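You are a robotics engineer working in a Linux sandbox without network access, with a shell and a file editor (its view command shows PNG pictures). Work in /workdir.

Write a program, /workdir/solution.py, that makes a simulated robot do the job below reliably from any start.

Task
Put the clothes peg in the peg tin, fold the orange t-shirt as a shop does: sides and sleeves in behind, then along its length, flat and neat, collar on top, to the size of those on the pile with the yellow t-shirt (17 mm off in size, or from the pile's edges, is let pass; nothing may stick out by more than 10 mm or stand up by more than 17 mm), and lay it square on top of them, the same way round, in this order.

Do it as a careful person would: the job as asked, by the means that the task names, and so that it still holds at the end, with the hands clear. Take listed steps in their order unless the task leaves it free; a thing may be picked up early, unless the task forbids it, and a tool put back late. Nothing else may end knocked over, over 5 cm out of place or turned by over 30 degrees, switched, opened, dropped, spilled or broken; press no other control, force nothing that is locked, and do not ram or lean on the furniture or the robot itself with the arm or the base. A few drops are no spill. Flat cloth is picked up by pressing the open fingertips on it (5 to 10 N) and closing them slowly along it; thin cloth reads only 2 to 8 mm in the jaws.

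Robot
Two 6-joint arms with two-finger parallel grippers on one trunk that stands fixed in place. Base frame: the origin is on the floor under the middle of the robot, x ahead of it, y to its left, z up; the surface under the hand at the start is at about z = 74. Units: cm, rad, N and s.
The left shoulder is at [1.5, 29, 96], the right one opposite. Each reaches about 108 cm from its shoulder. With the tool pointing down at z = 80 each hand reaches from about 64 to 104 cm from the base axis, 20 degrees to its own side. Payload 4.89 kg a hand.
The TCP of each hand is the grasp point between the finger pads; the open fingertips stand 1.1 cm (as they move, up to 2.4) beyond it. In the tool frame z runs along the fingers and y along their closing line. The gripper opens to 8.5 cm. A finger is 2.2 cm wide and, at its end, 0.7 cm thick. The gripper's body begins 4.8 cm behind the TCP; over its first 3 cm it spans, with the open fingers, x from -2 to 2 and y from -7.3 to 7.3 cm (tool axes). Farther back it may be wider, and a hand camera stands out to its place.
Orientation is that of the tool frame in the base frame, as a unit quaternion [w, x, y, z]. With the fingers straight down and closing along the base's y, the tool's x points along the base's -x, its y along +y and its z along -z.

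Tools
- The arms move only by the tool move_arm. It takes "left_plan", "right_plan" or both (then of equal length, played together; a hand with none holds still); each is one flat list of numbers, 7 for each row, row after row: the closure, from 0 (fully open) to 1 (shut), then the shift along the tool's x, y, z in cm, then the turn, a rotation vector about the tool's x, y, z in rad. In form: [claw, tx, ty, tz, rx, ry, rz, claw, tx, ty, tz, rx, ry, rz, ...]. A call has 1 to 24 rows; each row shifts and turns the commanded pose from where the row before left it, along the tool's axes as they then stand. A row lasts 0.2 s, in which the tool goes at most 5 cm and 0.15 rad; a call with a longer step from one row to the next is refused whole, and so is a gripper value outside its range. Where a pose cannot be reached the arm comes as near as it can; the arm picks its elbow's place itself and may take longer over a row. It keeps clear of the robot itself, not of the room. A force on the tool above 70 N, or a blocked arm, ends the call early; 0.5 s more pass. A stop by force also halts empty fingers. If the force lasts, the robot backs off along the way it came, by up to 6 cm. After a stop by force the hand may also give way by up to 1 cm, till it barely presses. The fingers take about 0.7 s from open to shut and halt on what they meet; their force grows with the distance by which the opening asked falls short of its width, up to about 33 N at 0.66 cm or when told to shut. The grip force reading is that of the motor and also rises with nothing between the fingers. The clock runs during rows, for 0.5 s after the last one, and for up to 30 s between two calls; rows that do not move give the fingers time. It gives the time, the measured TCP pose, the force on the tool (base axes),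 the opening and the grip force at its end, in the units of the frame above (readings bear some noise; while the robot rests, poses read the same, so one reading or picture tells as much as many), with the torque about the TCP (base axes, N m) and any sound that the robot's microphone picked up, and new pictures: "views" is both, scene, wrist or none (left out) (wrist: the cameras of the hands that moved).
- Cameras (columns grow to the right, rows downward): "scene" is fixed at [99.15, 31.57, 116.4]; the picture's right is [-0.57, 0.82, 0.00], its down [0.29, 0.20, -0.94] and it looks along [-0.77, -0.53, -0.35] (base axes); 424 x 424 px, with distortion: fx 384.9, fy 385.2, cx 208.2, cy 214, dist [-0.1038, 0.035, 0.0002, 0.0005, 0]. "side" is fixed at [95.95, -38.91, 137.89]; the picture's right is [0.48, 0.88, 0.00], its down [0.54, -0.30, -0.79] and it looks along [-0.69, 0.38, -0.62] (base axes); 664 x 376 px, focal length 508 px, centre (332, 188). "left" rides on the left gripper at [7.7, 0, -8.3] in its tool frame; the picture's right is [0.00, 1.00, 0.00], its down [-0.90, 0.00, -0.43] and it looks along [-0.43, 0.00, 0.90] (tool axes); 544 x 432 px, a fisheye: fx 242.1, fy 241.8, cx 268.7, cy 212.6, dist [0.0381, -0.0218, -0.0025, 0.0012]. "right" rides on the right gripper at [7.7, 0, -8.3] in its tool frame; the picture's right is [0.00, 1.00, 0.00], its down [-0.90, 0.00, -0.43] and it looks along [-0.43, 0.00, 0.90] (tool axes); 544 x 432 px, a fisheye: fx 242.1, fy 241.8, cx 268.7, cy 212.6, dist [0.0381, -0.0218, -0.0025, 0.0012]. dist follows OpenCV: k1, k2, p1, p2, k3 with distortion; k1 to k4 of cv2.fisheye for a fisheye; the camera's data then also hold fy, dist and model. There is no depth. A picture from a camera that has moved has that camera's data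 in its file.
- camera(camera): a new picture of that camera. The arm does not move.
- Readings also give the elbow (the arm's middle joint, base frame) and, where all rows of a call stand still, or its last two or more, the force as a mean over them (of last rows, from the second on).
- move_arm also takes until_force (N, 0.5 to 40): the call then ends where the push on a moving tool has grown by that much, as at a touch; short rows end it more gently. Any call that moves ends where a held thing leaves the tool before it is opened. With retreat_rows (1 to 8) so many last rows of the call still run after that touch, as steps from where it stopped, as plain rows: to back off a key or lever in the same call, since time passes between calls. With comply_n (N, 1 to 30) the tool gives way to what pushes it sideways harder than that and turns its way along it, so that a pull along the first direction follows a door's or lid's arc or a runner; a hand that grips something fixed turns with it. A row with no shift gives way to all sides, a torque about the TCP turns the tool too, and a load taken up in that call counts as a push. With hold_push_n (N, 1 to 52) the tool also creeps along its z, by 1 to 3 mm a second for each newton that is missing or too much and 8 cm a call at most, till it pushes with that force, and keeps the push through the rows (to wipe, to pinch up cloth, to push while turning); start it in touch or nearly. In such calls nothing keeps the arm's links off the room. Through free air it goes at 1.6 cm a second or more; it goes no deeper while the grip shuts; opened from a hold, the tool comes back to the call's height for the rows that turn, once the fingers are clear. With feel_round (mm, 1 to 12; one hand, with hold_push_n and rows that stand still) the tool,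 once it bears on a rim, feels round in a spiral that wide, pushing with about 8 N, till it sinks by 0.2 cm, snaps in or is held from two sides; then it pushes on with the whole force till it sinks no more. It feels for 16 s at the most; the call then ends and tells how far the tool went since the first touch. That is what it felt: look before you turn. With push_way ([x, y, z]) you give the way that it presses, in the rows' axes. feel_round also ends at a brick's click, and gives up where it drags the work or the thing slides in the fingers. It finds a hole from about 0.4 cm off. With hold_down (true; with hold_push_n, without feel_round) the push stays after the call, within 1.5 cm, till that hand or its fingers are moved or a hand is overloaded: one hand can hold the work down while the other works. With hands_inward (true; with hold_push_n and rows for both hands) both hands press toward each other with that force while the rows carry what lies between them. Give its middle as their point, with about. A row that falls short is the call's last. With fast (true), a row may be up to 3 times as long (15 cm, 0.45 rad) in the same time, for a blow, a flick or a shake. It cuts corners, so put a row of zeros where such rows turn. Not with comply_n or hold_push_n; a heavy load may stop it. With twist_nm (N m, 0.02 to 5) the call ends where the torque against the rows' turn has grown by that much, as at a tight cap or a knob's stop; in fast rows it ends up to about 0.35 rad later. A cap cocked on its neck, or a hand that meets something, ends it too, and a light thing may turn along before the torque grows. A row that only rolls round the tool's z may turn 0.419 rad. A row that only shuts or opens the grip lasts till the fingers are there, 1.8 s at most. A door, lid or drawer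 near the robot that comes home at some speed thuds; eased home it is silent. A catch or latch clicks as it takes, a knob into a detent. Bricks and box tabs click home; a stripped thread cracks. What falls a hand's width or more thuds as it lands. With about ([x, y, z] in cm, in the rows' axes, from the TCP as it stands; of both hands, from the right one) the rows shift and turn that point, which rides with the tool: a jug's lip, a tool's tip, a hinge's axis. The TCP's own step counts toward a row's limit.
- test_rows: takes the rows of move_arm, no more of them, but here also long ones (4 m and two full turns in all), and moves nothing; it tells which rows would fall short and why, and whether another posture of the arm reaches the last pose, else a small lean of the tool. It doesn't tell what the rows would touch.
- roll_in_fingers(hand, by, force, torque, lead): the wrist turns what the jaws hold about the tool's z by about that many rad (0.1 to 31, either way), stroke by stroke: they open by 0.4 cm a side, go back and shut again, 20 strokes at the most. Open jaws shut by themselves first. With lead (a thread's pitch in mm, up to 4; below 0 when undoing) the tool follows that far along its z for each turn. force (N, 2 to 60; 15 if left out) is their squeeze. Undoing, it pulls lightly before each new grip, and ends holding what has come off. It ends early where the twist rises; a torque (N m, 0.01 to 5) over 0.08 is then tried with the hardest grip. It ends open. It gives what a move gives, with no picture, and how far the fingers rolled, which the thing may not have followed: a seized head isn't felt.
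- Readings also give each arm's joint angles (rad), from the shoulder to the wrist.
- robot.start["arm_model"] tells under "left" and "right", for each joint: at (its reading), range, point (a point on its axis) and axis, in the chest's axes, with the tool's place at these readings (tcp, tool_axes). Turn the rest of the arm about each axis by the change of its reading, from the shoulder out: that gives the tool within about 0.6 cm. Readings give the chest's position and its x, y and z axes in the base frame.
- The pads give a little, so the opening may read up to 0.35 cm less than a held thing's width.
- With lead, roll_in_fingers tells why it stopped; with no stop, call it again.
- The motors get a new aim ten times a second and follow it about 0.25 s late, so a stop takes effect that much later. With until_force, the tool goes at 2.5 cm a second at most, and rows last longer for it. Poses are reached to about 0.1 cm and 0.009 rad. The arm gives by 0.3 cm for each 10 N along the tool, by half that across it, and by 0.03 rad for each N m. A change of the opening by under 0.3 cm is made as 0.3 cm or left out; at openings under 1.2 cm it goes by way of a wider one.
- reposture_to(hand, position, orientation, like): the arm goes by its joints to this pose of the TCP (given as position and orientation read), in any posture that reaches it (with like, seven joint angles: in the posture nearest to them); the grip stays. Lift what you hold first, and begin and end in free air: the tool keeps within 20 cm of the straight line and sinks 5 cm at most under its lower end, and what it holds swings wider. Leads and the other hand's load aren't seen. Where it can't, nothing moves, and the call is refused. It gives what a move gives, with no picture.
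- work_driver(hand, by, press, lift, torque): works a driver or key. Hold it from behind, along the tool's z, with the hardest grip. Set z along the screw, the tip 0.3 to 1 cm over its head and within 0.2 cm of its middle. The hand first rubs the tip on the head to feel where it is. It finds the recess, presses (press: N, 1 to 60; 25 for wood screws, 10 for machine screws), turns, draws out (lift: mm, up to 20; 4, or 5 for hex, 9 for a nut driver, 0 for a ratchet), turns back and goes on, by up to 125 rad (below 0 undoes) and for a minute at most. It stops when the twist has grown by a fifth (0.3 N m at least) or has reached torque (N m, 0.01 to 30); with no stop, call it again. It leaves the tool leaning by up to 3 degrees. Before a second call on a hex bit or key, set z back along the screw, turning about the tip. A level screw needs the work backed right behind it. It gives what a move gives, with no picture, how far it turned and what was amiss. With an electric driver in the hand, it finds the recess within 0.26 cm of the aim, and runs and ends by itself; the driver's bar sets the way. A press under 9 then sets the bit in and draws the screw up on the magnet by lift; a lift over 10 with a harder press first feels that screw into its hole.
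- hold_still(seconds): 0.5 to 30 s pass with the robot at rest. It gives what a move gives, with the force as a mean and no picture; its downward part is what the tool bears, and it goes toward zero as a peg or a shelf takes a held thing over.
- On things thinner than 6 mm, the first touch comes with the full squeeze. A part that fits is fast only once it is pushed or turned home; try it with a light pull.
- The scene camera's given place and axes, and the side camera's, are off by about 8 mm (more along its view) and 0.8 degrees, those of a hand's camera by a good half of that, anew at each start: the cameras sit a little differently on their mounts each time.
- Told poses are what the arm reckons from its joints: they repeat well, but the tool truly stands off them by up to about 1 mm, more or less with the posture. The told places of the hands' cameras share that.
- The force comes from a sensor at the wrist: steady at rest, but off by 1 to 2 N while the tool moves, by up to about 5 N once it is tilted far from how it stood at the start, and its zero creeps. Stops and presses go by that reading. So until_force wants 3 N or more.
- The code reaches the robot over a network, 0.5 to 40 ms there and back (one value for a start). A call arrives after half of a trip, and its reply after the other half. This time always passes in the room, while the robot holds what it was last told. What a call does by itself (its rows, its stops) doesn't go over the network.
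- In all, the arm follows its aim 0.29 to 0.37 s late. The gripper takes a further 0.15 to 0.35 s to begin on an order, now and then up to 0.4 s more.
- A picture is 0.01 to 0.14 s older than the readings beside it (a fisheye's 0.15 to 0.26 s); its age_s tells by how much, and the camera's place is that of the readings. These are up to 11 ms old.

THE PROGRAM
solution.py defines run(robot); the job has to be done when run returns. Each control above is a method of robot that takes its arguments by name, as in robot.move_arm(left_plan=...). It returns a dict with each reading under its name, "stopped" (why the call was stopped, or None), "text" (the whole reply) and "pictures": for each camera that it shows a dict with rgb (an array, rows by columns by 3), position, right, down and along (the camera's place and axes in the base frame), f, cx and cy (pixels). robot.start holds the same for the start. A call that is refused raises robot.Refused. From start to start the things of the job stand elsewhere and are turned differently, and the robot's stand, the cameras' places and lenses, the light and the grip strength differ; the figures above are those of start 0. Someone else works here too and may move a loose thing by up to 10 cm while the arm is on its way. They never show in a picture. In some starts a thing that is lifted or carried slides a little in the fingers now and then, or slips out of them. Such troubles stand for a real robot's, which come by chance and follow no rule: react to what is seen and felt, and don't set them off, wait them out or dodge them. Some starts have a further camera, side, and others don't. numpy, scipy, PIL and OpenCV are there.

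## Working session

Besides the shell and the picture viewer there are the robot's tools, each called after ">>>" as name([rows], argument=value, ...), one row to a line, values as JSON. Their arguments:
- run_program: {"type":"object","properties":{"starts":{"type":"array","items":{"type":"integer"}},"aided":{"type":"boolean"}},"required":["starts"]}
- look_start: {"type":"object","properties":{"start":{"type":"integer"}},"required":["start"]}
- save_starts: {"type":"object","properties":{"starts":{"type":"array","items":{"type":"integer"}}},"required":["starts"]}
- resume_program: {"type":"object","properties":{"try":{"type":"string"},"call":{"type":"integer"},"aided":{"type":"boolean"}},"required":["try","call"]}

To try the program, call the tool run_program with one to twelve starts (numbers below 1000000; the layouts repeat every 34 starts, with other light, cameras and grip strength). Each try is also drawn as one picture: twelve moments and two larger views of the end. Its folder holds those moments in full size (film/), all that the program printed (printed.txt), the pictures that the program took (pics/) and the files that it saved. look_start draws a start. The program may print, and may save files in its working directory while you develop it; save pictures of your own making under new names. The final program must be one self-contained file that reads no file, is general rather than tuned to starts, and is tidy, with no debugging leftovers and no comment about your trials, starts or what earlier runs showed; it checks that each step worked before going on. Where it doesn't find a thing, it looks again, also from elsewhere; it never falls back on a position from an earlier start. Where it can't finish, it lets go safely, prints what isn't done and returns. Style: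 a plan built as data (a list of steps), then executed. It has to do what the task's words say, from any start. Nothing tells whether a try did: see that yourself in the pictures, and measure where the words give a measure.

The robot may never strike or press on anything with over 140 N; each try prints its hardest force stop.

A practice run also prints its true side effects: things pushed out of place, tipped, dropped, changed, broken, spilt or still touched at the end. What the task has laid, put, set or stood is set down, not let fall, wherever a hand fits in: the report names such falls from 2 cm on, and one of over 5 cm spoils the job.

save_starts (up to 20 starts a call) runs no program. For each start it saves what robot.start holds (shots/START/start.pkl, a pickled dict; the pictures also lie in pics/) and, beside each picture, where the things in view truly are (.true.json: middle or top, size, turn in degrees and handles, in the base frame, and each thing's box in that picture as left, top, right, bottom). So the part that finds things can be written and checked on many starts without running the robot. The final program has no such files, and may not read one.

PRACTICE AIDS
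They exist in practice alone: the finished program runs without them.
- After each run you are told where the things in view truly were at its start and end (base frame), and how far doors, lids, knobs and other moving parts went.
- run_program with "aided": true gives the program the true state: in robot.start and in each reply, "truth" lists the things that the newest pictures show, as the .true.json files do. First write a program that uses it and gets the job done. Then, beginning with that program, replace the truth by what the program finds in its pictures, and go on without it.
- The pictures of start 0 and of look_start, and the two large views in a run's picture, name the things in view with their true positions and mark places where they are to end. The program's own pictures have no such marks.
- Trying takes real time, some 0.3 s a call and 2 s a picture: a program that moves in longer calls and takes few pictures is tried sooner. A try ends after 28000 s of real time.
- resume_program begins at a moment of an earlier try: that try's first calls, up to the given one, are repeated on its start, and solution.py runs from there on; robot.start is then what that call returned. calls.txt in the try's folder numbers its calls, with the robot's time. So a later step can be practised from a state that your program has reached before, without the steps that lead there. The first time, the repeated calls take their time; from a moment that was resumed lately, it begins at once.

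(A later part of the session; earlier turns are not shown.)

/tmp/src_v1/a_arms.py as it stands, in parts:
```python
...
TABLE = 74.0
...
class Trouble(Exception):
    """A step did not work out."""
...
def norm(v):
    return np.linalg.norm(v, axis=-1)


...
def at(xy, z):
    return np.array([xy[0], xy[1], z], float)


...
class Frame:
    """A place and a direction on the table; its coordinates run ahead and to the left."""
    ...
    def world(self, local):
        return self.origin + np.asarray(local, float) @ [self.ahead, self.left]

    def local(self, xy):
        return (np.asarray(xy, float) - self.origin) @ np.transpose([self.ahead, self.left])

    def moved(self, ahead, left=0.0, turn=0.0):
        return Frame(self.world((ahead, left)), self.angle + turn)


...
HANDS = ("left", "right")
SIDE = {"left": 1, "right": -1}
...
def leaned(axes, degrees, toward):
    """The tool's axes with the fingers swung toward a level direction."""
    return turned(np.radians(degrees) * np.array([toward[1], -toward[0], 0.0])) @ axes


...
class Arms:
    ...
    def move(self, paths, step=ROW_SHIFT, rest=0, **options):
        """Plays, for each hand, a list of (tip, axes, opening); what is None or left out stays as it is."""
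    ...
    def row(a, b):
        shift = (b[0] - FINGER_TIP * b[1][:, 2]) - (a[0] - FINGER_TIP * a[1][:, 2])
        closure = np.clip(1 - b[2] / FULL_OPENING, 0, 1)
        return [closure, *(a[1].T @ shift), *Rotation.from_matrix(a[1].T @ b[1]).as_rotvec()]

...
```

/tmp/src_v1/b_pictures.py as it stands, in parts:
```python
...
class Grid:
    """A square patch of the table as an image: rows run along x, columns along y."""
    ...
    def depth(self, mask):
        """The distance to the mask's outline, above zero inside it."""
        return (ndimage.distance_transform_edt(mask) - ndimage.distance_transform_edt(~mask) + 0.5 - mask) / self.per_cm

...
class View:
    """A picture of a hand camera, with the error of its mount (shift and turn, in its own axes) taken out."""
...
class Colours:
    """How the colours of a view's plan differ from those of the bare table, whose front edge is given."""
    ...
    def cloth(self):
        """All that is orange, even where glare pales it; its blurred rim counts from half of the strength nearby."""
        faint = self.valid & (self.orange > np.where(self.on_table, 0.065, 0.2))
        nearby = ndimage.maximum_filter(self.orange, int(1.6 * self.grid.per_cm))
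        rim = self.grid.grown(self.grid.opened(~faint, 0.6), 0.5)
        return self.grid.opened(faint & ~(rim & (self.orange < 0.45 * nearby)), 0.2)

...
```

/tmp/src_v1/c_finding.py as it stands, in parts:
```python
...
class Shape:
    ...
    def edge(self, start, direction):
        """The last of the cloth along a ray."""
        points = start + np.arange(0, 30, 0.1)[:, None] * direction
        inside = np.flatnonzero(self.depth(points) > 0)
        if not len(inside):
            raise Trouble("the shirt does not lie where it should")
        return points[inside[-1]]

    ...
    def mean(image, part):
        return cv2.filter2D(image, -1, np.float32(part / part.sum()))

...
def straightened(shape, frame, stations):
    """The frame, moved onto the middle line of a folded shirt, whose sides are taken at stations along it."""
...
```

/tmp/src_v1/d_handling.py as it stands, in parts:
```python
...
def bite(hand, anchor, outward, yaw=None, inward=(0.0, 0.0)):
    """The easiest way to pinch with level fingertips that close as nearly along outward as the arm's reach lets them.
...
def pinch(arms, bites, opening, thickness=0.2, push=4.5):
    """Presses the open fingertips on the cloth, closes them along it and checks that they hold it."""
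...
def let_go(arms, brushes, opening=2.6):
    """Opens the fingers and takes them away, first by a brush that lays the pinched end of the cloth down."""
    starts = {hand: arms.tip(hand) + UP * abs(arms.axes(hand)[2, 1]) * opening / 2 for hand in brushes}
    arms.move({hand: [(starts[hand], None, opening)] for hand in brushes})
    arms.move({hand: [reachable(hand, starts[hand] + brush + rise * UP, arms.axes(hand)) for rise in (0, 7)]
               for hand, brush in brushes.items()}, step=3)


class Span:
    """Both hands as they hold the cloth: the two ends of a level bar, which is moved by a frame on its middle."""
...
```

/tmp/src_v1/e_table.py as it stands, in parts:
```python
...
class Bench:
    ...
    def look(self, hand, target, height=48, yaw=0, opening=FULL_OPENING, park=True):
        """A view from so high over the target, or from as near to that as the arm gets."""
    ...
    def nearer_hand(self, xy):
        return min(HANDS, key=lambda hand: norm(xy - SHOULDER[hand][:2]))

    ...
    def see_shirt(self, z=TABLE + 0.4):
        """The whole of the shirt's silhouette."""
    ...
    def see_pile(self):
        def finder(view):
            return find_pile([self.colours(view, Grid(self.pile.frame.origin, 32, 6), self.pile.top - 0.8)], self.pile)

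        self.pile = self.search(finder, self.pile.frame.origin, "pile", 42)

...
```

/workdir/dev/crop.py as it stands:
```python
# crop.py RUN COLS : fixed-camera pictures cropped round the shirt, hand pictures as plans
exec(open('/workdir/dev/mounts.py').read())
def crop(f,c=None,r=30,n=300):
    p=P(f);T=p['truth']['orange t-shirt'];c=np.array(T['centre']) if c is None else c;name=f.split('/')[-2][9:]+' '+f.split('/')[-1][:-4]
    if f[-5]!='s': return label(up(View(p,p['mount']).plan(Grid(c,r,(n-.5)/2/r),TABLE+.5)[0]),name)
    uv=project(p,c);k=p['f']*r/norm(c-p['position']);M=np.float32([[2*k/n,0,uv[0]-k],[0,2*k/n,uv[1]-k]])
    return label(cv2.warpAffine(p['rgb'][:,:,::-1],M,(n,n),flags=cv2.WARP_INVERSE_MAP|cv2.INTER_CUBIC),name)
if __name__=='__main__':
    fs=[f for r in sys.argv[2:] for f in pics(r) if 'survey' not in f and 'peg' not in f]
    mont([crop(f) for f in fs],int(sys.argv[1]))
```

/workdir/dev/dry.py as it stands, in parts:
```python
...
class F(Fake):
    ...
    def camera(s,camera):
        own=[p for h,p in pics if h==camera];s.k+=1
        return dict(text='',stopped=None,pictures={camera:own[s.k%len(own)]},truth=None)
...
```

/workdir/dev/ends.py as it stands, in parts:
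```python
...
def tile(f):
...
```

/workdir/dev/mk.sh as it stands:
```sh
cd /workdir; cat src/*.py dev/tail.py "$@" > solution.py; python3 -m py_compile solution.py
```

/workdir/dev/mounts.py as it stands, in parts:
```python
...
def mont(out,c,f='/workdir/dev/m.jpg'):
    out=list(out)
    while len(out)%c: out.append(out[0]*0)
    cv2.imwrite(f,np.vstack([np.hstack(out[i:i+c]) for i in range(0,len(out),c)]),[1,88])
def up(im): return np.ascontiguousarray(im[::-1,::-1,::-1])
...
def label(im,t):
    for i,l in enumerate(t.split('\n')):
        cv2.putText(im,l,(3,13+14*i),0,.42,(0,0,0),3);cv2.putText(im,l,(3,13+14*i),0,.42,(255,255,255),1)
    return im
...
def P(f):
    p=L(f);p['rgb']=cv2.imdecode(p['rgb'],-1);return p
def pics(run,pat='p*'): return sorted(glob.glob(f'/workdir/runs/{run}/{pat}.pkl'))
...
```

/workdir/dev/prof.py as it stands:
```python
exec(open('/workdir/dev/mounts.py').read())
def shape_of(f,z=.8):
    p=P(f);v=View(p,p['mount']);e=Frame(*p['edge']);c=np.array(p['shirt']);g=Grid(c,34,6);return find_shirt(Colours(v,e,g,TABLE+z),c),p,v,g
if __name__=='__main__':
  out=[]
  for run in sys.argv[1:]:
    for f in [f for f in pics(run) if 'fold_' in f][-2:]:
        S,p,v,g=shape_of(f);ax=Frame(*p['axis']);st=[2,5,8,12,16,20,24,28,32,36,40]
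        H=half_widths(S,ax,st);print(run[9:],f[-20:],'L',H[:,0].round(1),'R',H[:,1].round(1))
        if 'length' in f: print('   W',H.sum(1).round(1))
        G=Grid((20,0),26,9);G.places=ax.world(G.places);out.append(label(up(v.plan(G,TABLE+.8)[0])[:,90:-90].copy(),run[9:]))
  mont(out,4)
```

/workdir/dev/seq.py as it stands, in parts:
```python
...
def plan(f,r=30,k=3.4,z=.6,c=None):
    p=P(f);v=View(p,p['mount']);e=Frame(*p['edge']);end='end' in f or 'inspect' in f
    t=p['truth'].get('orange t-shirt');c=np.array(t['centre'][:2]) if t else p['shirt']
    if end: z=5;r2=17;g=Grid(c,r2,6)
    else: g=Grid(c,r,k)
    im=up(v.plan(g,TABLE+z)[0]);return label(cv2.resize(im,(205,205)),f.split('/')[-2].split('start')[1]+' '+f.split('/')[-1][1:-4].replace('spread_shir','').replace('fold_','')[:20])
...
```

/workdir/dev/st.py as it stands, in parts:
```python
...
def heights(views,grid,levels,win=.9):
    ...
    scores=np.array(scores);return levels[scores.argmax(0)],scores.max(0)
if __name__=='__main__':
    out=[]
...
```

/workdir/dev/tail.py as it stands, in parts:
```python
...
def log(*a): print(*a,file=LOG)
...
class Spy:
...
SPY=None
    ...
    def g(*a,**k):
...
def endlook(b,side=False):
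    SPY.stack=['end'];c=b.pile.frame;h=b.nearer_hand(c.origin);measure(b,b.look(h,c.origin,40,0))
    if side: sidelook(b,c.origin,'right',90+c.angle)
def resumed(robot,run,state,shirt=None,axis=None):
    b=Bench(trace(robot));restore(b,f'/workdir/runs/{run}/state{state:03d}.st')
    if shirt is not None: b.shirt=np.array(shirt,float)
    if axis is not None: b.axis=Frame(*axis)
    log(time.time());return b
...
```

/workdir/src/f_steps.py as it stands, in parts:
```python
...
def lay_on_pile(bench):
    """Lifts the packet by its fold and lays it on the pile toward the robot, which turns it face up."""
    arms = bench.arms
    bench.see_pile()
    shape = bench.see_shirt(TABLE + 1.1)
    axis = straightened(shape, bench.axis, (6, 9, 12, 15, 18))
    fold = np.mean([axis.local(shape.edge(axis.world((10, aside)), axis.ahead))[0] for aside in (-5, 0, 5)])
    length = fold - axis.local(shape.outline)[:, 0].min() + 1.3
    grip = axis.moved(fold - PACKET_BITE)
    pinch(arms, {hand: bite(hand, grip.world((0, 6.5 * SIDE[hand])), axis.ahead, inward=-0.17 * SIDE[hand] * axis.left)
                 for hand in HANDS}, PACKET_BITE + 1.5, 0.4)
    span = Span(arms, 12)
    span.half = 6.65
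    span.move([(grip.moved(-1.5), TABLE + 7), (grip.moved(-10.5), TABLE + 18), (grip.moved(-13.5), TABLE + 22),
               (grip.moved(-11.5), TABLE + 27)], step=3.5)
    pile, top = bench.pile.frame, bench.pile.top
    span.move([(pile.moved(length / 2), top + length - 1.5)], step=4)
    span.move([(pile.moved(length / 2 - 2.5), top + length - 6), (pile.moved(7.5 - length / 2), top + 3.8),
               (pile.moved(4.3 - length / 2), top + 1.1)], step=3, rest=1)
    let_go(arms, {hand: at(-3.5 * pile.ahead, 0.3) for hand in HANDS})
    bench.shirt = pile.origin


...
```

>>> run_program(starts=[137,171,142,176,114,148,115,149], aided=true)

```text
start 137: the program ran to its end; ended at 185 s after 91 calls; force stops 0; side effects: none; picture: runs/030_start137/film.png
truly, at the start (base frame, cm): clothes peg middle [36.3, 7.1, 74.8], turned -117.0 degrees; peg tin top [37.7, 25.9, 74.4], turned -91.0 degrees; orange t-shirt middle [52.2, -10.3, 77.2], its own corners (two of the hem, then the upper outer ends) [[44.3, -9.2, 74.1], [51.6, -9.9, 74.1], [55.1, -21.0, 74.1], [48.3, -1.7, 74.1]], the middle of its top edge [59.9, -14.2, 74.5], 21% lying open; mug middle [60.0, 48.0, 80.7], turned -70.0 degrees; kettle lid middle [84.1, 52.5, 97.5], turned to -0.0 degrees (shut 0.0, open 82.0); folded yellow t-shirt middle [60.9, 12.7, 77.1], turned -62.0 degrees; kettle switch middle [74.3, 47.3, 79.8], turned to 0.0 degrees (shut 0.0, open 14.0); folded blue t-shirt middle [61.5, 13.2, 75.0], turned -64.0 degrees; peg tin middle [37.7, 25.9, 76.0], turned -91.0 degrees; kettle middle [84.0, 49.7, 87.4], turned -90.0 degrees; miniature television middle [63.5, -51.0, 76.7], turned -86.0 degrees; mug middle [60.0, 64.0, 80.7], turned -120.0 degrees
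truly, at the end (base frame, cm): clothes peg middle [36.3, 7.1, 74.8], turned -117.0 degrees; peg tin top [37.7, 25.9, 74.4], turned -91.0 degrees; orange t-shirt middle [48.8, -21.2, 74.3], its own corners (two of the hem, then the upper outer ends) [[72.5, -5.8, 74.7], [71.2, -37.7, 74.3], [38.3, -38.9, 75.6], [36.1, -3.5, 75.8]], the middle of its top edge [28.8, -20.7, 74.2], 97% lying open; folded yellow t-shirt middle [60.9, 12.7, 77.1], turned -62.0 degrees; peg tin middle [37.7, 25.9, 76.0], turned -91.0 degrees; folded blue t-shirt middle [61.5, 13.2, 75.0], turned -64.0 degrees; mug middle [60.0, 48.0, 80.7], turned -70.0 degrees
truly, parts that move: kettle lid turns from 0 (shut) to 82 (open) degrees: -0 at the start, -0 to -0 on the way, -0 at the end; kettle switch turns from 0 (shut) to 14 (open) degrees: 0 at the start, 0 to 0 on the way, 0 at the end
variant 6 (0.3, 'deep', 0)

start 171: the program ran to its end; ended at 187 s after 94 calls; force stops 0; side effects: none; picture: runs/030_start171/film.png
truly, at the start (base frame, cm): clothes peg middle [36.3, 7.1, 74.8], turned -117.0 degrees; peg tin top [37.7, 25.9, 74.4], turned -91.0 degrees; orange t-shirt middle [52.2, -10.3, 77.2], its own corners (two of the hem, then the upper outer ends) [[44.3, -9.2, 74.1], [51.6, -9.9, 74.1], [55.1, -21.0, 74.1], [48.3, -1.7, 74.1]], the middle of its top edge [59.9, -14.2, 74.5], 21% lying open; folded yellow t-shirt middle [60.9, 12.7, 77.1], turned -62.0 degrees; folded blue t-shirt middle [61.5, 13.2, 75.0], turned -64.0 degrees; miniature television middle [63.5, -51.0, 76.7], turned -86.0 degrees; peg tin middle [37.7, 25.9, 76.0], turned -91.0 degrees; miniature window shade middle [71.3, -49.0, 75.4], turned -88.0 degrees; miniature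 fireplace middle [79.2, -49.0, 81.5], turned -84.0 degrees; mug middle [60.0, 48.0, 80.7], turned -70.0 degrees; miniature canvas middle [63.5, -60.5, 75.3], turned -90.0 degrees
truly, at the end (base frame, cm): clothes peg middle [36.3, 7.1, 74.8], turned -117.0 degrees; peg tin top [37.7, 25.9, 74.4], turned -91.0 degrees; orange t-shirt middle [49.8, -21.3, 74.4], its own corners (two of the hem, then the upper outer ends) [[72.2, -5.4, 74.5], [71.8, -36.2, 74.2], [42.8, -38.7, 74.1], [37.3, 1.5, 74.4]], the middle of its top edge [29.5, -22.0, 74.2], 95% lying open; folded yellow t-shirt middle [60.9, 12.7, 77.1], turned -62.0 degrees; peg tin middle [37.7, 25.9, 76.0], turned -91.0 degrees; folded blue t-shirt middle [61.5, 13.2, 75.0], turned -64.0 degrees; mug middle [60.0, 48.0, 80.7], turned -70.0 degrees
truly, parts that move: kettle switch turns from 0 (shut) to 14 (open) degrees: 0 at the start, 0 to 0 on the way, 0 at the end; kettle lid turns from 0 (shut) to 82 (open) degrees: -0 at the start, -0 to -0 on the way, -0 at the end
variant 2 (0.9, 'direct', 0)

start 142: the program ran to its end; ended at 189 s after 92 calls; force stops 0; side effects: none; picture: runs/030_start142/film.png
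truly, at the start (base frame, cm): clothes peg middle [49.7, 0.4, 74.8], turned 166.0 degrees; peg tin top [47.8, 24.8, 74.4], turned -86.0 degrees; orange t-shirt middle [61.4, -14.7, 77.2], its own corners (two of the hem, then the upper outer ends) [[53.5, -13.8, 74.1], [60.8, -14.3, 74.1], [64.5, -25.3, 74.1], [57.3, -6.2, 74.1]], the middle of its top edge [69.2, -18.4, 74.5], 21% lying open; miniature television middle [73.5, -51.0, 76.7], turned -86.0 degrees; peg tin middle [47.8, 24.8, 76.0], turned -86.0 degrees; miniature window shade middle [81.3, -49.0, 75.4], turned -88.0 degrees; miniature fireplace middle [89.2, -49.0, 81.5], turned -84.0 degrees; miniature canvas middle [73.5, -60.5, 75.3], turned -90.0 degrees; folded yellow t-shirt middle [78.2, 10.5, 77.1], turned -106.0 degrees; mug middle [70.0, 48.0, 80.7], turned -70.0 degrees; folded blue t-shirt middle [79.2, 10.5, 75.0], turned -108.0 degrees
truly, at the end (base frame, cm): clothes peg middle [49.7, 0.5, 74.8], turned 166.0 degrees; peg tin top [47.8, 24.8, 74.4], turned -86.0 degrees; orange t-shirt middle [59.6, -23.3, 74.5], its own corners (two of the hem, then the upper outer ends) [[82.5, -7.0, 74.2], [82.4, -39.1, 74.2], [51.2, -43.3, 74.7], [50.2, -4.3, 74.1]], the middle of its top edge [39.7, -23.4, 74.2], 95% lying open; peg tin middle [47.8, 24.8, 76.0], turned -86.0 degrees; folded yellow t-shirt middle [78.2, 10.5, 77.1], turned -106.0 degrees; folded blue t-shirt middle [79.2, 10.5, 75.0], turned -108.0 degrees; mug middle [70.0, 48.0, 80.7], turned -70.0 degrees
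variant 7 (0.3, 'direct', 1)

start 176: the program ran to its end; ended at 193 s after 95 calls; force stops 0; side effects: none; picture: runs/030_start176/film.png
truly, at the start (base frame, cm): clothes peg middle [49.7, 0.4, 74.8], turned 166.0 degrees; peg tin top [47.8, 24.8, 74.4], turned -86.0 degrees; orange t-shirt middle [61.4, -14.7, 77.2], its own corners (two of the hem, then the upper outer ends) [[53.5, -13.8, 74.1], [60.8, -14.3, 74.1], [64.5, -25.3, 74.1], [57.3, -6.2, 74.1]], the middle of its top edge [69.2, -18.4, 74.5], 21% lying open; mug middle [70.0, 48.0, 80.7], turned -70.0 degrees; peg tin middle [47.8, 24.8, 76.0], turned -86.0 degrees; kettle switch middle [84.3, 47.3, 79.8], turned to 0.0 degrees (shut 0.0, open 14.0); folded yellow t-shirt middle [78.2, 10.5, 77.1], turned -106.0 degrees; kettle lid middle [94.1, 52.5, 97.5], turned to -0.0 degrees (shut 0.0, open 82.0); folded blue t-shirt middle [79.2, 10.5, 75.0], turned -108.0 degrees; kettle middle [94.0, 49.7, 87.4], turned -90.0 degrees; mug middle [70.0, 64.0, 80.7], turned -120.0 degrees; miniature television middle [73.5, -51.0, 76.7], turned -86.0 degrees
truly, at the end (base frame, cm): clothes peg middle [49.7, 0.4, 74.8], turned 166.0 degrees; peg tin top [47.8, 24.8, 74.4], turned -86.0 degrees; orange t-shirt middle [60.1, -23.5, 74.4], its own corners (two of the hem, then the upper outer ends) [[82.6, -6.4, 74.5], [82.5, -37.8, 74.2], [52.3, -45.6, 74.1], [46.6, -6.5, 76.1]], the middle of its top edge [39.8, -24.2, 74.2], 93% lying open; peg tin middle [47.8, 24.8, 76.0], turned -86.0 degrees; folded yellow t-shirt middle [78.2, 10.5, 77.1], turned -106.0 degrees; folded blue t-shirt middle [79.2, 10.5, 75.0], turned -108.0 degrees; mug middle [70.0, 48.0,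 80.7], turned -70.0 degrees
truly, parts that move: kettle switch turns from 0 (shut) to 14 (open) degrees: 0 at the start, 0 to 0 on the way, 0 at the end; kettle lid turns from 0 (shut) to 82 (open) degrees: -0 at the start, -0 to -0 on the way, -0 at the end
variant 1 (0.3, 'direct', 0)

start 114: the program ran to its end; ended at 187 s after 92 calls; force stops 0; side effects: none; picture: runs/030_start114/film.png
truly, at the start (base frame, cm): clothes peg middle [45.0, 5.1, 74.8], turned -11.0 degrees; peg tin top [38.1, 21.9, 74.4], turned -80.0 degrees; orange t-shirt middle [50.7, -11.6, 77.2], its own corners (two of the hem, then the upper outer ends) [[42.8, -10.5, 74.1], [50.1, -11.2, 74.1], [53.5, -22.3, 74.1], [46.8, -3.0, 74.1]], the middle of its top edge [58.4, -15.5, 74.5], 21% lying open; kettle lid middle [84.1, 52.5, 97.5], turned to -0.0 degrees (shut 0.0, open 82.0); mug middle [60.0, 48.0, 80.7], turned -70.0 degrees; folded yellow t-shirt middle [66.9, 11.3, 77.1], turned -65.0 degrees; kettle switch middle [74.3, 47.3, 79.8], turned to 0.0 degrees (shut 0.0, open 14.0); folded blue t-shirt middle [67.6, 11.9, 75.0], turned -67.0 degrees; miniature television middle [63.5, -51.0, 76.7], turned -86.0 degrees; kettle middle [84.0, 49.7, 87.4], turned -90.0 degrees; miniature fireplace middle [79.2, -49.0, 81.5], turned -84.0 degrees; miniature window shade middle [71.3, -49.0, 75.4], turned -88.0 degrees; peg tin middle [38.1, 21.9, 76.0], turned -80.0 degrees
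truly, at the end (base frame, cm): clothes peg middle [45.0, 5.1, 74.8], turned -11.0 degrees; peg tin top [38.1, 21.9, 74.4], turned -80.0 degrees; orange t-shirt middle [49.5, -22.8, 74.4], its own corners (two of the hem, then the upper outer ends) [[72.6, -7.1, 74.4], [72.3, -38.5, 75.0], [41.4, -42.2, 74.1], [41.3, -5.0, 74.1]], the middle of its top edge [29.5, -22.9, 74.2], 96% lying open; peg tin middle [38.1, 21.9, 76.0], turned -80.0 degrees; folded yellow t-shirt middle [66.9, 11.3, 77.1], turned -65.0 degrees; folded blue t-shirt middle [67.6, 11.9, 75.0], turned -67.0 degrees; mug middle [60.0, 48.0, 80.7], turned -70.0 degrees
truly, parts that move: kettle lid turns from 0 (shut) to 82 (open) degrees: -0 at the start, -0 to -0 on the way, -0 at the end; kettle switch turns from 0 (shut) to 14 (open) degrees: 0 at the start, 0 to 0 on the way, 0 at the end
variant 4 (0.3, 'edge', 0)

start 148: the program ran to its end; ended at 186 s after 94 calls; force stops 0; side effects: none; picture: runs/030_start148/film.png
truly, at the start (base frame, cm): clothes peg middle [45.0, 5.1, 74.8], turned -11.0 degrees; peg tin top [38.1, 21.9, 74.4], turned -80.0 degrees; orange t-shirt middle [50.7, -11.6, 77.2], its own corners (two of the hem, then the upper outer ends) [[42.8, -10.5, 74.1], [50.1, -11.1, 74.1], [53.6, -22.3, 74.1], [46.8, -3.0, 74.1]], the middle of its top edge [58.4, -15.5, 74.5], 21% lying open; mug middle [60.0, 48.0, 80.7], turned -70.0 degrees; miniature fireplace middle [79.2, -49.0, 81.5], turned -84.0 degrees; folded yellow t-shirt middle [66.9, 11.3, 77.1], turned -65.0 degrees; kettle switch middle [74.3, 47.3, 79.8], turned to 0.0 degrees (shut 0.0, open 14.0); kettle lid middle [84.0, 52.5, 97.5], turned to -0.0 degrees (shut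 0.0, open 82.0); folded blue t-shirt middle [67.6, 11.9, 75.0], turned -67.0 degrees; miniature television middle [63.5, -51.0, 76.7], turned -86.0 degrees; peg tin middle [38.1, 21.9, 76.0], turned -80.0 degrees; miniature window shade middle [71.3, -49.0, 75.4], turned -88.0 degrees; kettle middle [84.0, 49.7, 87.4], turned -90.0 degrees; miniature window wall middle [87.4, -56.5, 82.1], turned -90.0 degrees; miniature canvas middle [63.5, -60.5, 75.3], turned -90.0 degrees; mug middle [60.0, 64.0, 80.7], turned -120.0 degrees
truly, at the end (base frame, cm): clothes peg middle [45.0, 5.1, 74.8], turned -11.0 degrees; peg tin top [38.1, 21.9, 74.4], turned -80.0 degrees; orange t-shirt middle [50.1, -23.0, 74.5], its own corners (two of the hem, then the upper outer ends) [[72.6, -6.6, 74.2], [72.7, -37.5, 74.2], [42.0, -43.8, 74.1], [36.9, -3.9, 75.7]], the middle of its top edge [30.0, -23.3, 74.5], 92% lying open; peg tin middle [38.1, 21.9, 76.0], turned -80.0 degrees; folded yellow t-shirt middle [66.9, 11.3, 77.1], turned -65.0 degrees; folded blue t-shirt middle [67.6, 11.9, 75.0], turned -67.0 degrees; mug middle [60.0, 48.0, 80.7], turned -70.0 degrees
truly, parts that move: kettle switch turns from 0 (shut) to 14 (open) degrees: 0 at the start, 0 to 0 on the way, 0 at the end; kettle lid turns from 0 (shut) to 82 (open) degrees: -0 at the start, -0 to -0 on the way, -0 at the end
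variant 0 (-0.3, 'direct', 0)

start 115: the program ran to its end; ended at 186 s after 93 calls; force stops 0; side effects: none; picture: runs/030_start115/film.png
truly, at the start (base frame, cm): clothes peg middle [43.3, 3.2, 74.8], turned 161.0 degrees; peg tin top [42.3, 16.1, 74.4], turned -100.0 degrees; orange t-shirt middle [55.1, -11.4, 77.2], its own corners (two of the hem, then the upper outer ends) [[47.2, -11.6, 74.1], [54.5, -11.0, 74.1], [59.8, -21.4, 74.1], [49.9, -3.5, 74.1]], the middle of its top edge [63.4, -13.9, 74.5], 21% lying open; peg tin middle [42.3, 16.1, 76.0], turned -100.0 degrees; folded yellow t-shirt middle [70.4, 9.4, 77.1], turned -76.0 degrees; miniature television middle [68.5, -56.0, 76.7], turned -86.0 degrees; mug middle [65.0, 43.0, 80.7], turned -70.0 degrees; folded blue t-shirt middle [71.4, 10.6, 75.0], turned -79.0 degrees; miniature window shade middle [76.3, -54.0, 75.4], turned -88.0 degrees; miniature fireplace middle [84.2, -54.0, 81.5], turned -84.0 degrees; kettle switch middle [79.3, 42.3, 79.8], turned to 0.0 degrees (shut 0.0, open 14.0); miniature canvas middle [68.5, -65.5, 75.3], turned -90.0 degrees
truly, at the end (base frame, cm): clothes peg middle [43.3, 3.2, 74.8], turned 161.0 degrees; peg tin top [42.3, 16.1, 74.4], turned -100.0 degrees; orange t-shirt middle [54.4, -25.3, 74.4], its own corners (two of the hem, then the upper outer ends) [[76.9, -8.8, 74.7], [77.2, -40.5, 74.2], [44.4, -47.3, 75.3], [40.6, -9.1, 75.6]], the middle of its top edge [34.3, -25.6, 74.2], 95% lying open; peg tin middle [42.3, 16.1, 76.0], turned -100.0 degrees; folded yellow t-shirt middle [70.4, 9.4, 77.1], turned -76.0 degrees; folded blue t-shirt middle [71.4, 10.6, 75.0], turned -79.0 degrees; mug middle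 [65.0, 43.0, 80.7], turned -70.0 degrees
truly, parts that move: kettle switch turns from 0 (shut) to 14 (open) degrees: 0 at the start, 0 to 0 on the way, 0 at the end; kettle lid turns from 0 (shut) to 82 (open) degrees: -0 at the start, -0 to -0 on the way, -0 at the end
variant 3 (-0.3, 'edge', 0)

start 149: the program ran to its end; ended at 183 s after 92 calls; force stops 0; side effects: none; picture: runs/030_start149/film.png
truly, at the start (base frame, cm): clothes peg middle [43.3, 3.2, 74.8], turned 161.0 degrees; peg tin top [42.3, 16.1, 74.4], turned -100.0 degrees; orange t-shirt middle [55.1, -11.4, 77.2], its own corners (two of the hem, then the upper outer ends) [[47.2, -11.6, 74.1], [54.5, -11.0, 74.1], [59.8, -21.4, 74.1], [49.9, -3.5, 74.1]], the middle of its top edge [63.4, -13.9, 74.5], 21% lying open; peg tin middle [42.3, 16.1, 76.0], turned -100.0 degrees; folded yellow t-shirt middle [70.4, 9.4, 77.1], turned -76.0 degrees; folded blue t-shirt middle [71.4, 10.6, 75.0], turned -79.0 degrees; mug middle [65.0, 43.0, 80.7], turned -70.0 degrees; kettle switch middle [79.3, 42.3, 79.8], turned to 0.0 degrees (shut 0.0, open 14.0)
truly, at the end (base frame, cm): clothes peg middle [43.3, 3.2, 74.8], turned 161.0 degrees; peg tin top [42.3, 16.1, 74.4], turned -100.0 degrees; orange t-shirt middle [55.6, -24.7, 74.4], its own corners (two of the hem, then the upper outer ends) [[78.4, -8.8, 74.8], [77.0, -40.6, 74.2], [47.9, -43.1, 74.8], [41.9, -8.4, 75.6]], the middle of its top edge [35.5, -24.6, 74.2], 93% lying open; peg tin middle [42.3, 16.1, 76.0], turned -100.0 degrees; folded yellow t-shirt middle [70.4, 9.4, 77.1], turned -76.0 degrees; folded blue t-shirt middle [71.4, 10.6, 75.0], turned -79.0 degrees; mug middle [65.0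, 43.0, 80.7], turned -70.0 degrees
truly, parts that move: kettle switch turns from 0 (shut) to 14 (open) degrees: 0 at the start, 0 to 0 on the way, 0 at the end; kettle lid turns from 0 (shut) to 82 (open) degrees: -0 at the start, -0 to -0 on the way, -0 at the end
variant 5 (0.9, 'edge', 0)
```

```bash
cd /workdir; cat > dev/lays.py <<'EOF'
exec(open('/workdir/dev/mounts.py').read())
out=[];n=int(sys.argv[2])
runs=sorted(glob.glob(f'/workdir/runs/{sys.argv[1]}*'),key=lambda r:int(open(r+'/log.txt').read().split('variant ')[1].split()[0]))
for r in runs:
    v=open(r+'/printed.txt').readline().strip()[8:];fs=[f for f in pics(r.split('/')[-1],'p*_lay_*')][1:];row=[]
    for f in fs[:n]:
        p=P(f);T=p['truth']['orange t-shirt'];row.append(label(up(View(p,p['mount']).plan(Grid(T['centre'],27,4.3),74.5)[0]),f"{r[-3:]} {v}\n{T['top_z']}"))
    out+=row+[np.zeros((233,233,3),np.uint8)]*(n-len(row))
mont(out,8//n*n)
EOF
python3 dev/lays.py 030 4
```

```text
(no output)
```

View /workdir/dev/m.jpg

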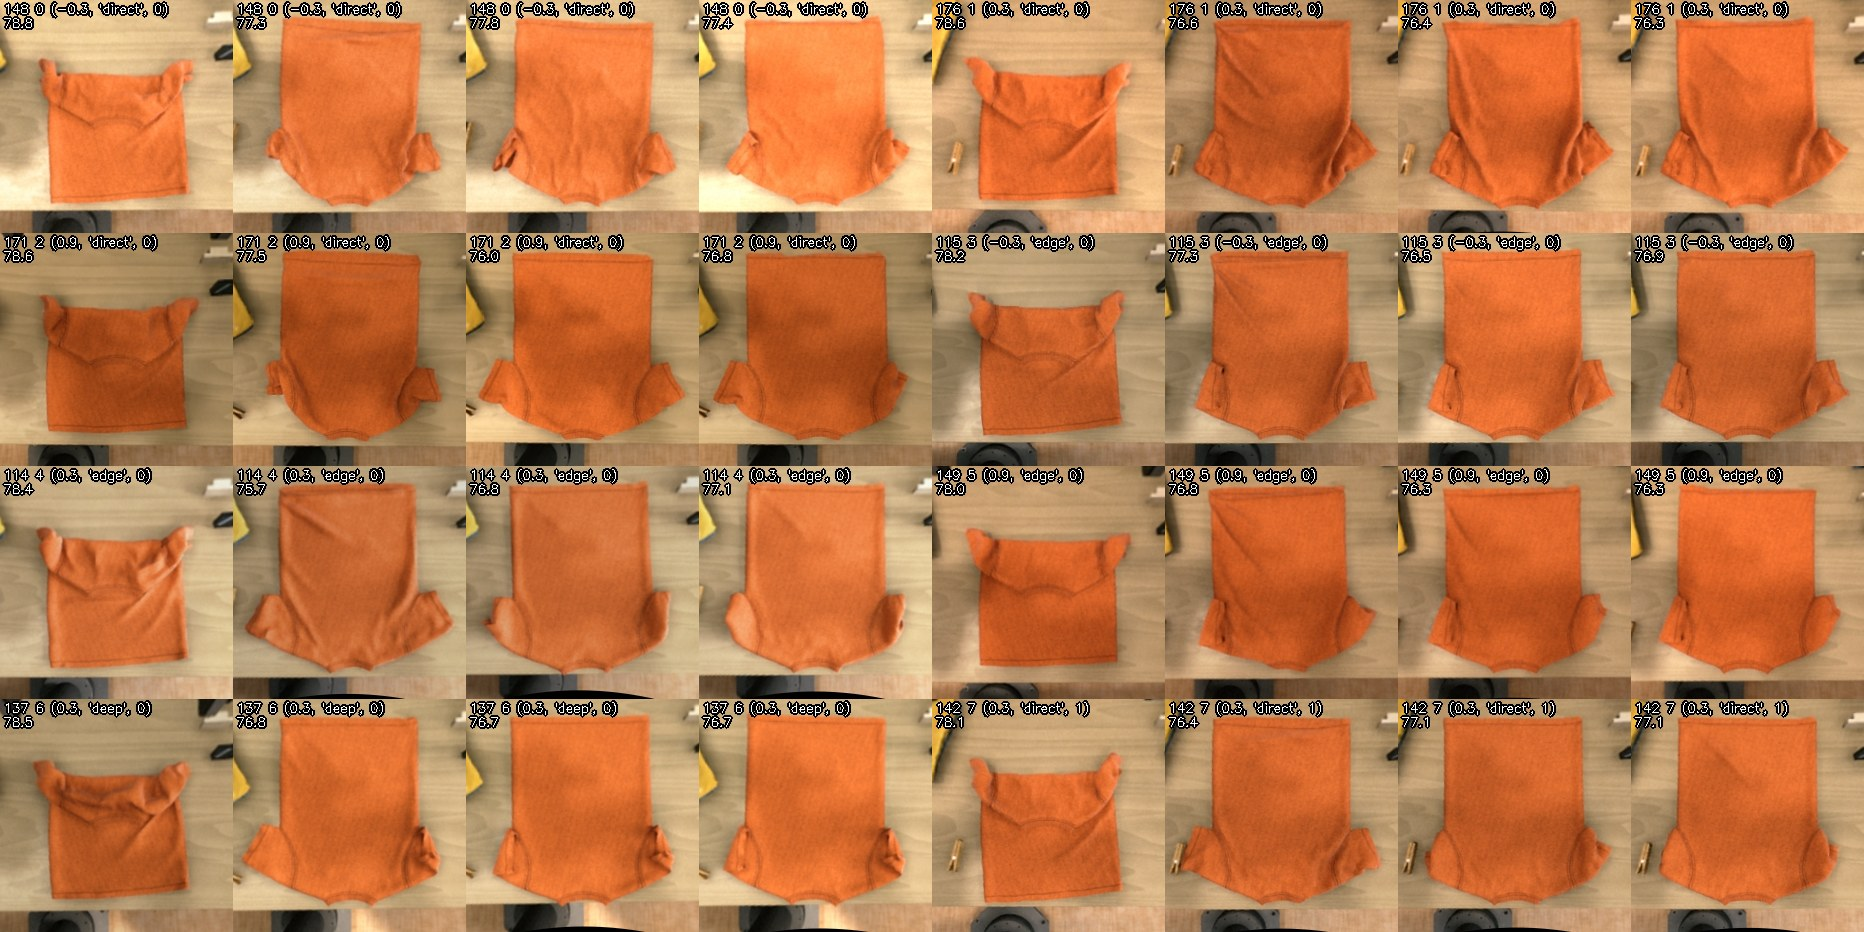

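```bash
cd /workdir; python3 dev/prof.py 025_start103 025_start107 025_start109 025_start111 | grep -v sides
```

```text
103 22_fold_length_r.pkl L [7.6 8.1 8.2 8.2 8.2 8.2 8.2 8.  7.9 7.5 7.5] R [7.7 7.7 7.8 8.  8.2 8.5 8.9 8.9 8.9 8.7 8.2]
   W [15.3 15.8 16.  16.2 16.4 16.7 17.1 16.9 16.8 16.2 15.7]
107 21_fold_length_r.pkl L [6.4 7.5 8.3 8.6 8.5 8.8 9.  8.9 8.7 8.6 8.8] R [ 9.8 10.2  9.7  9.6  9.5  9.4  9.4  9.3  9.   8.7  8.2]
   W [16.2 17.7 18.  18.2 18.  18.2 18.4 18.2 17.7 17.3 17. ]
109 21_fold_length_r.pkl L [8.8 8.7 8.5 7.9 8.  8.  8.1 8.1 8.1 8.2 8. ] R [8.6 8.5 8.5 8.6 8.8 8.7 8.5 8.3 8.2 8.1 7.9]
   W [17.4 17.2 17.  16.5 16.8 16.7 16.6 16.4 16.3 16.3 15.9]
111 22_fold_length_r.pkl L [7.3 8.7 8.8 8.5 8.2 8.4 8.5 8.5 8.3 8.2 7.9] R [8.2 8.2 8.4 7.9 7.  7.1 7.6 8.  8.  8.  7.9]
   W [15.5 16.9 17.2 16.4 15.2 15.5 16.1 16.5 16.3 16.2 15.8]
```

View /workdir/dev/m.jpg

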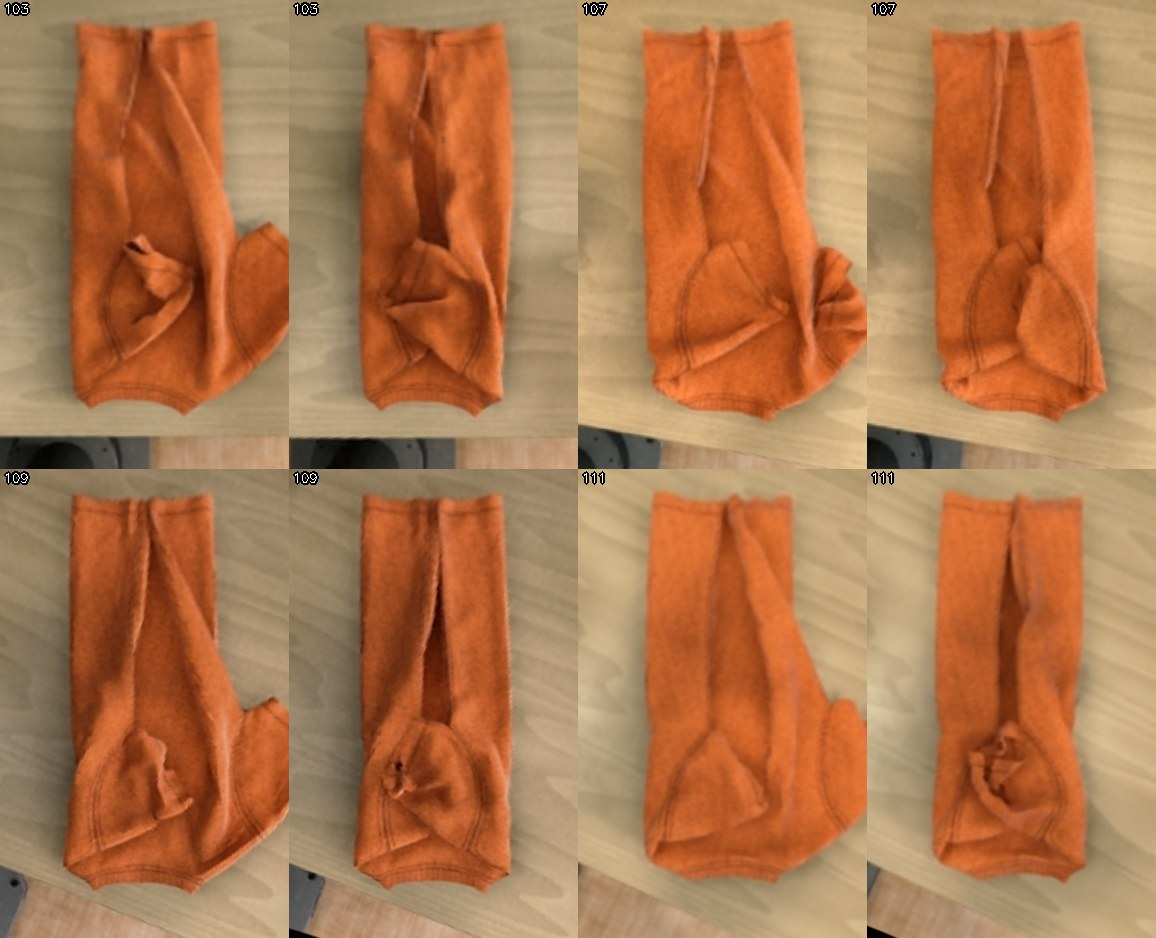

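```bash
cd /workdir; cat >> dev/tail.py <<'EOF'
def stereo(b,c):
    h=b.nearer_hand(c);SPY.stack=['stereo']
    for o in (-6,6): b.look(h,c+(0,o),27+4*(norm(c-b.pile.frame.origin)<5),0)
    SPY.stack=[]
def cam(b,names=('scene',)):
    for n in names:
        try: b.arms.robot.camera(camera=n)
        except b.arms.robot.Refused: pass
EOF
cat > dev/x11.py <<'EOF'
def lay_on_pile2(bench,BITE=3.0,C=('scene',)):
    arms = bench.arms
    bench.see_pile()
    shape = bench.see_shirt(TABLE + 1.1)
    axis = straightened(shape, bench.axis, (6, 9, 12, 15, 18))
    fold = np.mean([axis.local(shape.edge(axis.world((10, aside)), axis.ahead))[0] for aside in (-5, 0, 5)])
    top = np.mean([axis.local(shape.edge(axis.world((10, aside)), -axis.ahead))[0] for aside in (-6.3, 6.3)])
    length = fold - top;log('length',length,top)
    grip = axis.moved(top + BITE)
    pinch(arms, {hand: bite(hand, grip.world((0, 6.3 * SIDE[hand])), -axis.ahead, axis.angle-90,inward=-0.2 * SIDE[hand] * axis.left)
                 for hand in HANDS}, BITE + 1.3, 0.4)
    span = Span(arms, 14)
    span.half = 6.45
    span.move([(grip.moved(1.5), TABLE + 7), (grip.moved(10.5), TABLE + 18), (grip.moved(13.5), TABLE + 22),
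               (grip.moved(11.5), TABLE + 27)], step=3.5);cam(bench,C)
    pile, top = bench.pile.frame, bench.pile.top
    span.move([(pile.moved(-length / 2), top + length - 1)], step=4);cam(bench,C)
    span.move([(pile.moved(2.5-length / 2), top + length - 5.5), (pile.moved(length / 2-6.5), top + 3.8),
               (pile.moved(length / 2-BITE), top + 1.1)], step=3, rest=1);cam(bench,C)
    let_go(arms, {hand: at(3 * pile.ahead, 0.3) for hand in HANDS})
    bench.shirt = pile.origin
@guarded
def run(robot):
    b=resumed(robot,'025_start109',130)
    lay_on_pile2(b);stereo(b,b.pile.frame.origin);endlook(b,True)
EOF
bash dev/mk.sh dev/x11.py
```

```text
(no output)
```

>>> resume_program(try="025_start109", call=130, aided=true)

```text
start 109: the program ran to its end; ended at 281 s after 27 calls; force stops 0; side effects: none; picture: runs/031_start109/film.png
truly, at the start (base frame, cm): clothes peg middle [47.0, -4.2, 74.8], turned 56.0 degrees; peg tin top [41.3, 8.9, 74.4], turned -73.0 degrees; orange t-shirt middle [50.5, -25.4, 77.2], its own corners (two of the hem, then the upper outer ends) [[42.7, -24.1, 74.1], [49.9, -24.9, 74.1], [53.0, -36.2, 74.1], [47.0, -16.7, 74.1]], the middle of its top edge [58.1, -29.6, 74.5], 20% lying open; folded yellow t-shirt middle [66.5, 0.8, 77.1], turned -94.0 degrees; folded blue t-shirt middle [67.5, 0.7, 75.0], turned -97.0 degrees; peg tin middle [41.3, 8.9, 76.0], turned -73.0 degrees; mug middle [65.0, 33.0, 80.7], turned -70.0 degrees; kettle switch middle [79.3, 32.3, 79.8], turned to 0.0 degrees (shut 0.0, open 14.0)
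truly, at the end (base frame, cm): clothes peg middle [41.7, 8.9, 75.2], turned -15.0 degrees; peg tin top [41.3, 8.9, 74.4], turned -73.0 degrees; orange t-shirt middle [57.8, -4.9, 77.3], its own corners (two of the hem, then the upper outer ends) [[73.7, 8.1, 79.5], [72.9, -2.1, 79.8], [48.1, -5.2, 75.9], [53.7, -13.5, 75.0]], the middle of its top edge [44.3, -15.4, 74.2], 42% lying open; folded yellow t-shirt middle [66.5, 0.8, 77.1], turned -94.0 degrees; folded blue t-shirt middle [67.5, 0.7, 75.0], turned -97.0 degrees; mug middle [65.0, 49.0, 80.7], turned -120.0 degrees; mug middle [65.0, 33.0, 80.7], turned -70.0 degrees; kettle lid middle [89.0, 37.5, 97.5], turned to -0.0 degrees (shut 0.0, open 82.0); teaspoon middle [64.0, 61.0, 76.7], turned 170.0 degrees; kettle switch middle [79.3, 32.3, 79.8], turned to 0.0 degrees (shut 0.0, open 14.0); peg tin middle [41.3, 8.9, 76.0], turned -73.0 degrees; kettle middle [89.0, 34.7, 87.4], turned -90.0 degrees; kettle base middle [89.0, 37.8, 77.1], turned -90.0 degrees
truly, parts that move: kettle switch turns from 0 (shut) to 14 (open) degrees: 0 at the start, 0 to 0 on the way, 0 at the end; kettle lid turns from 0 (shut) to 82 (open) degrees: -0 at the start, -0 to -0 on the way, -0 at the end
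x -21.4..10.1 y -20.3..9.9 size 31.4x30.2 top 83.5 mean 77.3
```

```bash
cd /workdir; cat > dev/fin.py <<'EOF'
# fin.py RUN... : carry pictures, end view, side view, height map
exec(open('/workdir/dev/st.py').read().split("if __name__")[0]);exec(open('/workdir/dev/ends.py').read().split("\n",1)[1].split("if __name__")[0]);exec(open('/workdir/dev/crop.py').read().split("\n",2)[2].split("if __name__")[0])
def hmap(a,b):
    ps=[P(a),P(b)];vs=[View(p,p['mount']) for p in ps];T=ps[0]['truth']['orange t-shirt'];g=Grid((0,0),16,8);on=T['centre'][2]>78
    t=ps[0]['truth']['folded yellow t-shirt'];F=Frame(t['centre'][:2],t['yaw']+90) if on else Frame(T['centre'][:2],ps[0]['axis'][1]);g.places=F.world(g.places)
    z0=78.2 if on else 74;H,S=heights(vs,g,np.arange(z0-.5,z0+5,.1));c=Colours(vs[0],Frame(*ps[0]['edge']),g,z0+1.2).cloth();m=g.depth(ndimage.binary_fill_holes(c))>.9
    q=np.percentile(H[m],[50,95,99]);return label(cv2.resize(cv2.applyColorMap(np.uint8(np.clip((H-z0)/4,0,1)*255*m),cv2.COLORMAP_TURBO)[::-1,::-1],(321,321)),f"{a.split('/')[-2][9:]} true {T['top_z']} {q.round(1)}")
if __name__=='__main__':
    out=[]
    for run in sys.argv[2:]:
        fs=pics(run+'*');st=[f for f in fs if 'stereo' in f]
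        for f in fs:
            if f[-5]=='s': out.append(crop(f,r=20,n=321))
            elif f in st[1::2]: out.append(hmap(st[st.index(f)-1],f))
            elif 'end' in f.split('/')[-1] or f==([g for g in fs if 'lay_on' in g and g[-5]!='s']or[0])[-1]: out.append(tile(f))
    mont(out,int(sys.argv[1]))
EOF
python3 dev/fin.py 6 031; grep 'MEAS\|length\|w0' runs/031*/log.txt | cut -c1-350
```

```text
length 21.233333333333334 -0.9000000000000034
     l:z74.7 w0.37 r:z74.9 w0.41 T[[37.2,-38.8,74.2],[38.5,-43.9,75.1],[44.2,-34.0,75.9],[46.4,-43.3,75.0]] n[37.4,-42.1,74.2] top78.0 o0.24
MEASURE x -21.4..10.1 y -20.3..9.9 size 31.4x30.2 top 83.5 mean 77.3 | L [3.3, 4.9, 6.9, 9.6, 9.3] R [14.9, 10.6, 9.3, 8.5, 7.7] back [-1.6, -13.1, -20.8] front [10.1, 9.9] corners [[-26.4, -10.5], [-18.0, -22.6], [9.9, -5.4], [5.0, 9.9]] own [[6.7, 7.8], [6.6, -2.4], [-17.9, -7.3], [-11.8, -15.2]] neck [-21.0, -17.7]
```

View /workdir/dev/m.jpg

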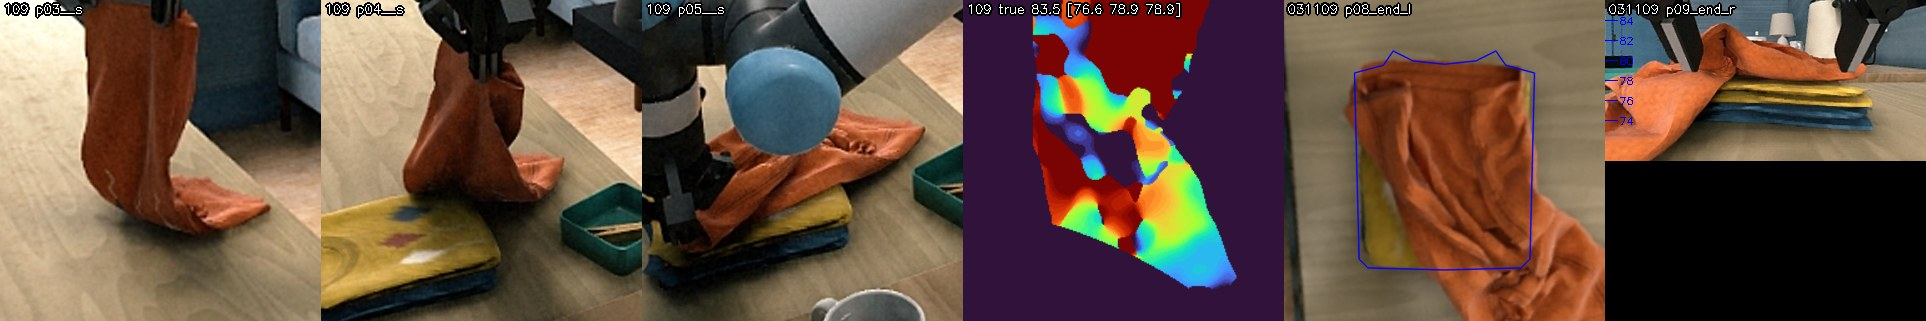

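```bash
cd /workdir; python3 - <<'EOF'
s=open('dev/x11.py').read()
s=s.replace("""    pinch(arms, {hand: bite(hand, grip.world((0, 6.3 * SIDE[hand])), -axis.ahead, axis.angle-90,inward=-0.2 * SIDE[hand] * axis.left)
                 for hand in HANDS}, BITE + 1.3, 0.4)""","""    B={hand: bite(hand, grip.world((0, 6.5 * SIDE[hand])), -axis.ahead, axis.angle-90,inward=-0.17 * SIDE[hand] * axis.left) for hand in HANDS}
    pinch(arms, {h:g._replace(axes=leaned(g.axes,9,axis.ahead)) for h,g in B.items()}, BITE + 1.6, 0.3)
    if min(map(arms.width,HANDS))<.55: raise Trouble('thin')""").replace("span.half = 6.45","span.half = 6.65").replace("Span(arms, 14)","Span(arms, 12)")
open('dev/x11.py','w').write(s)
EOF
bash dev/mk.sh dev/x11.py
```

```text
(no output)
```

>>> resume_program(try="025_start109", call=130, aided=true)

```text
start 109: the program ran to its end; ended at 251 s after 7 calls; force stops 0; side effects: none; picture: runs/032_start109/film.png
truly, at the start (base frame, cm): clothes peg middle [47.0, -4.2, 74.8], turned 56.0 degrees; peg tin top [41.3, 8.9, 74.4], turned -73.0 degrees; orange t-shirt middle [50.5, -25.4, 77.2], its own corners (two of the hem, then the upper outer ends) [[42.7, -24.1, 74.1], [49.9, -24.9, 74.1], [53.0, -36.2, 74.1], [47.0, -16.7, 74.1]], the middle of its top edge [58.1, -29.6, 74.5], 20% lying open; folded yellow t-shirt middle [66.5, 0.8, 77.1], turned -94.0 degrees; folded blue t-shirt middle [67.5, 0.7, 75.0], turned -97.0 degrees; peg tin middle [41.3, 8.9, 76.0], turned -73.0 degrees; mug middle [65.0, 33.0, 80.7], turned -70.0 degrees; kettle switch middle [79.3, 32.3, 79.8], turned to 0.0 degrees (shut 0.0, open 14.0)
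truly, at the end (base frame, cm): clothes peg middle [41.7, 8.9, 75.2], turned -15.0 degrees; peg tin top [41.3, 8.9, 74.4], turned -73.0 degrees; orange t-shirt middle [47.1, -37.8, 75.5], its own corners (two of the hem, then the upper outer ends) [[37.3, -38.7, 74.3], [37.7, -43.3, 74.6], [44.4, -33.9, 75.9], [46.7, -43.2, 74.9]], the middle of its top edge [37.4, -42.1, 74.2], 24% lying open; miniature television middle [68.5, -66.0, 76.7], turned -86.0 degrees; miniature window shade middle [76.3, -64.0, 75.4], turned -88.0 degrees; miniature canvas middle [68.5, -75.5, 75.3], turned -90.0 degrees
truly, parts that move: kettle switch turns from 0 (shut) to 14 (open) degrees: 0 at the start, 0 to 0 on the way, 0 at the end; kettle lid turns from 0 (shut) to 82 (open) degrees: -0 at the start, -0 to -0 on the way, -0 at the end
FAILED Trouble('a move ended early: out of reach')
```

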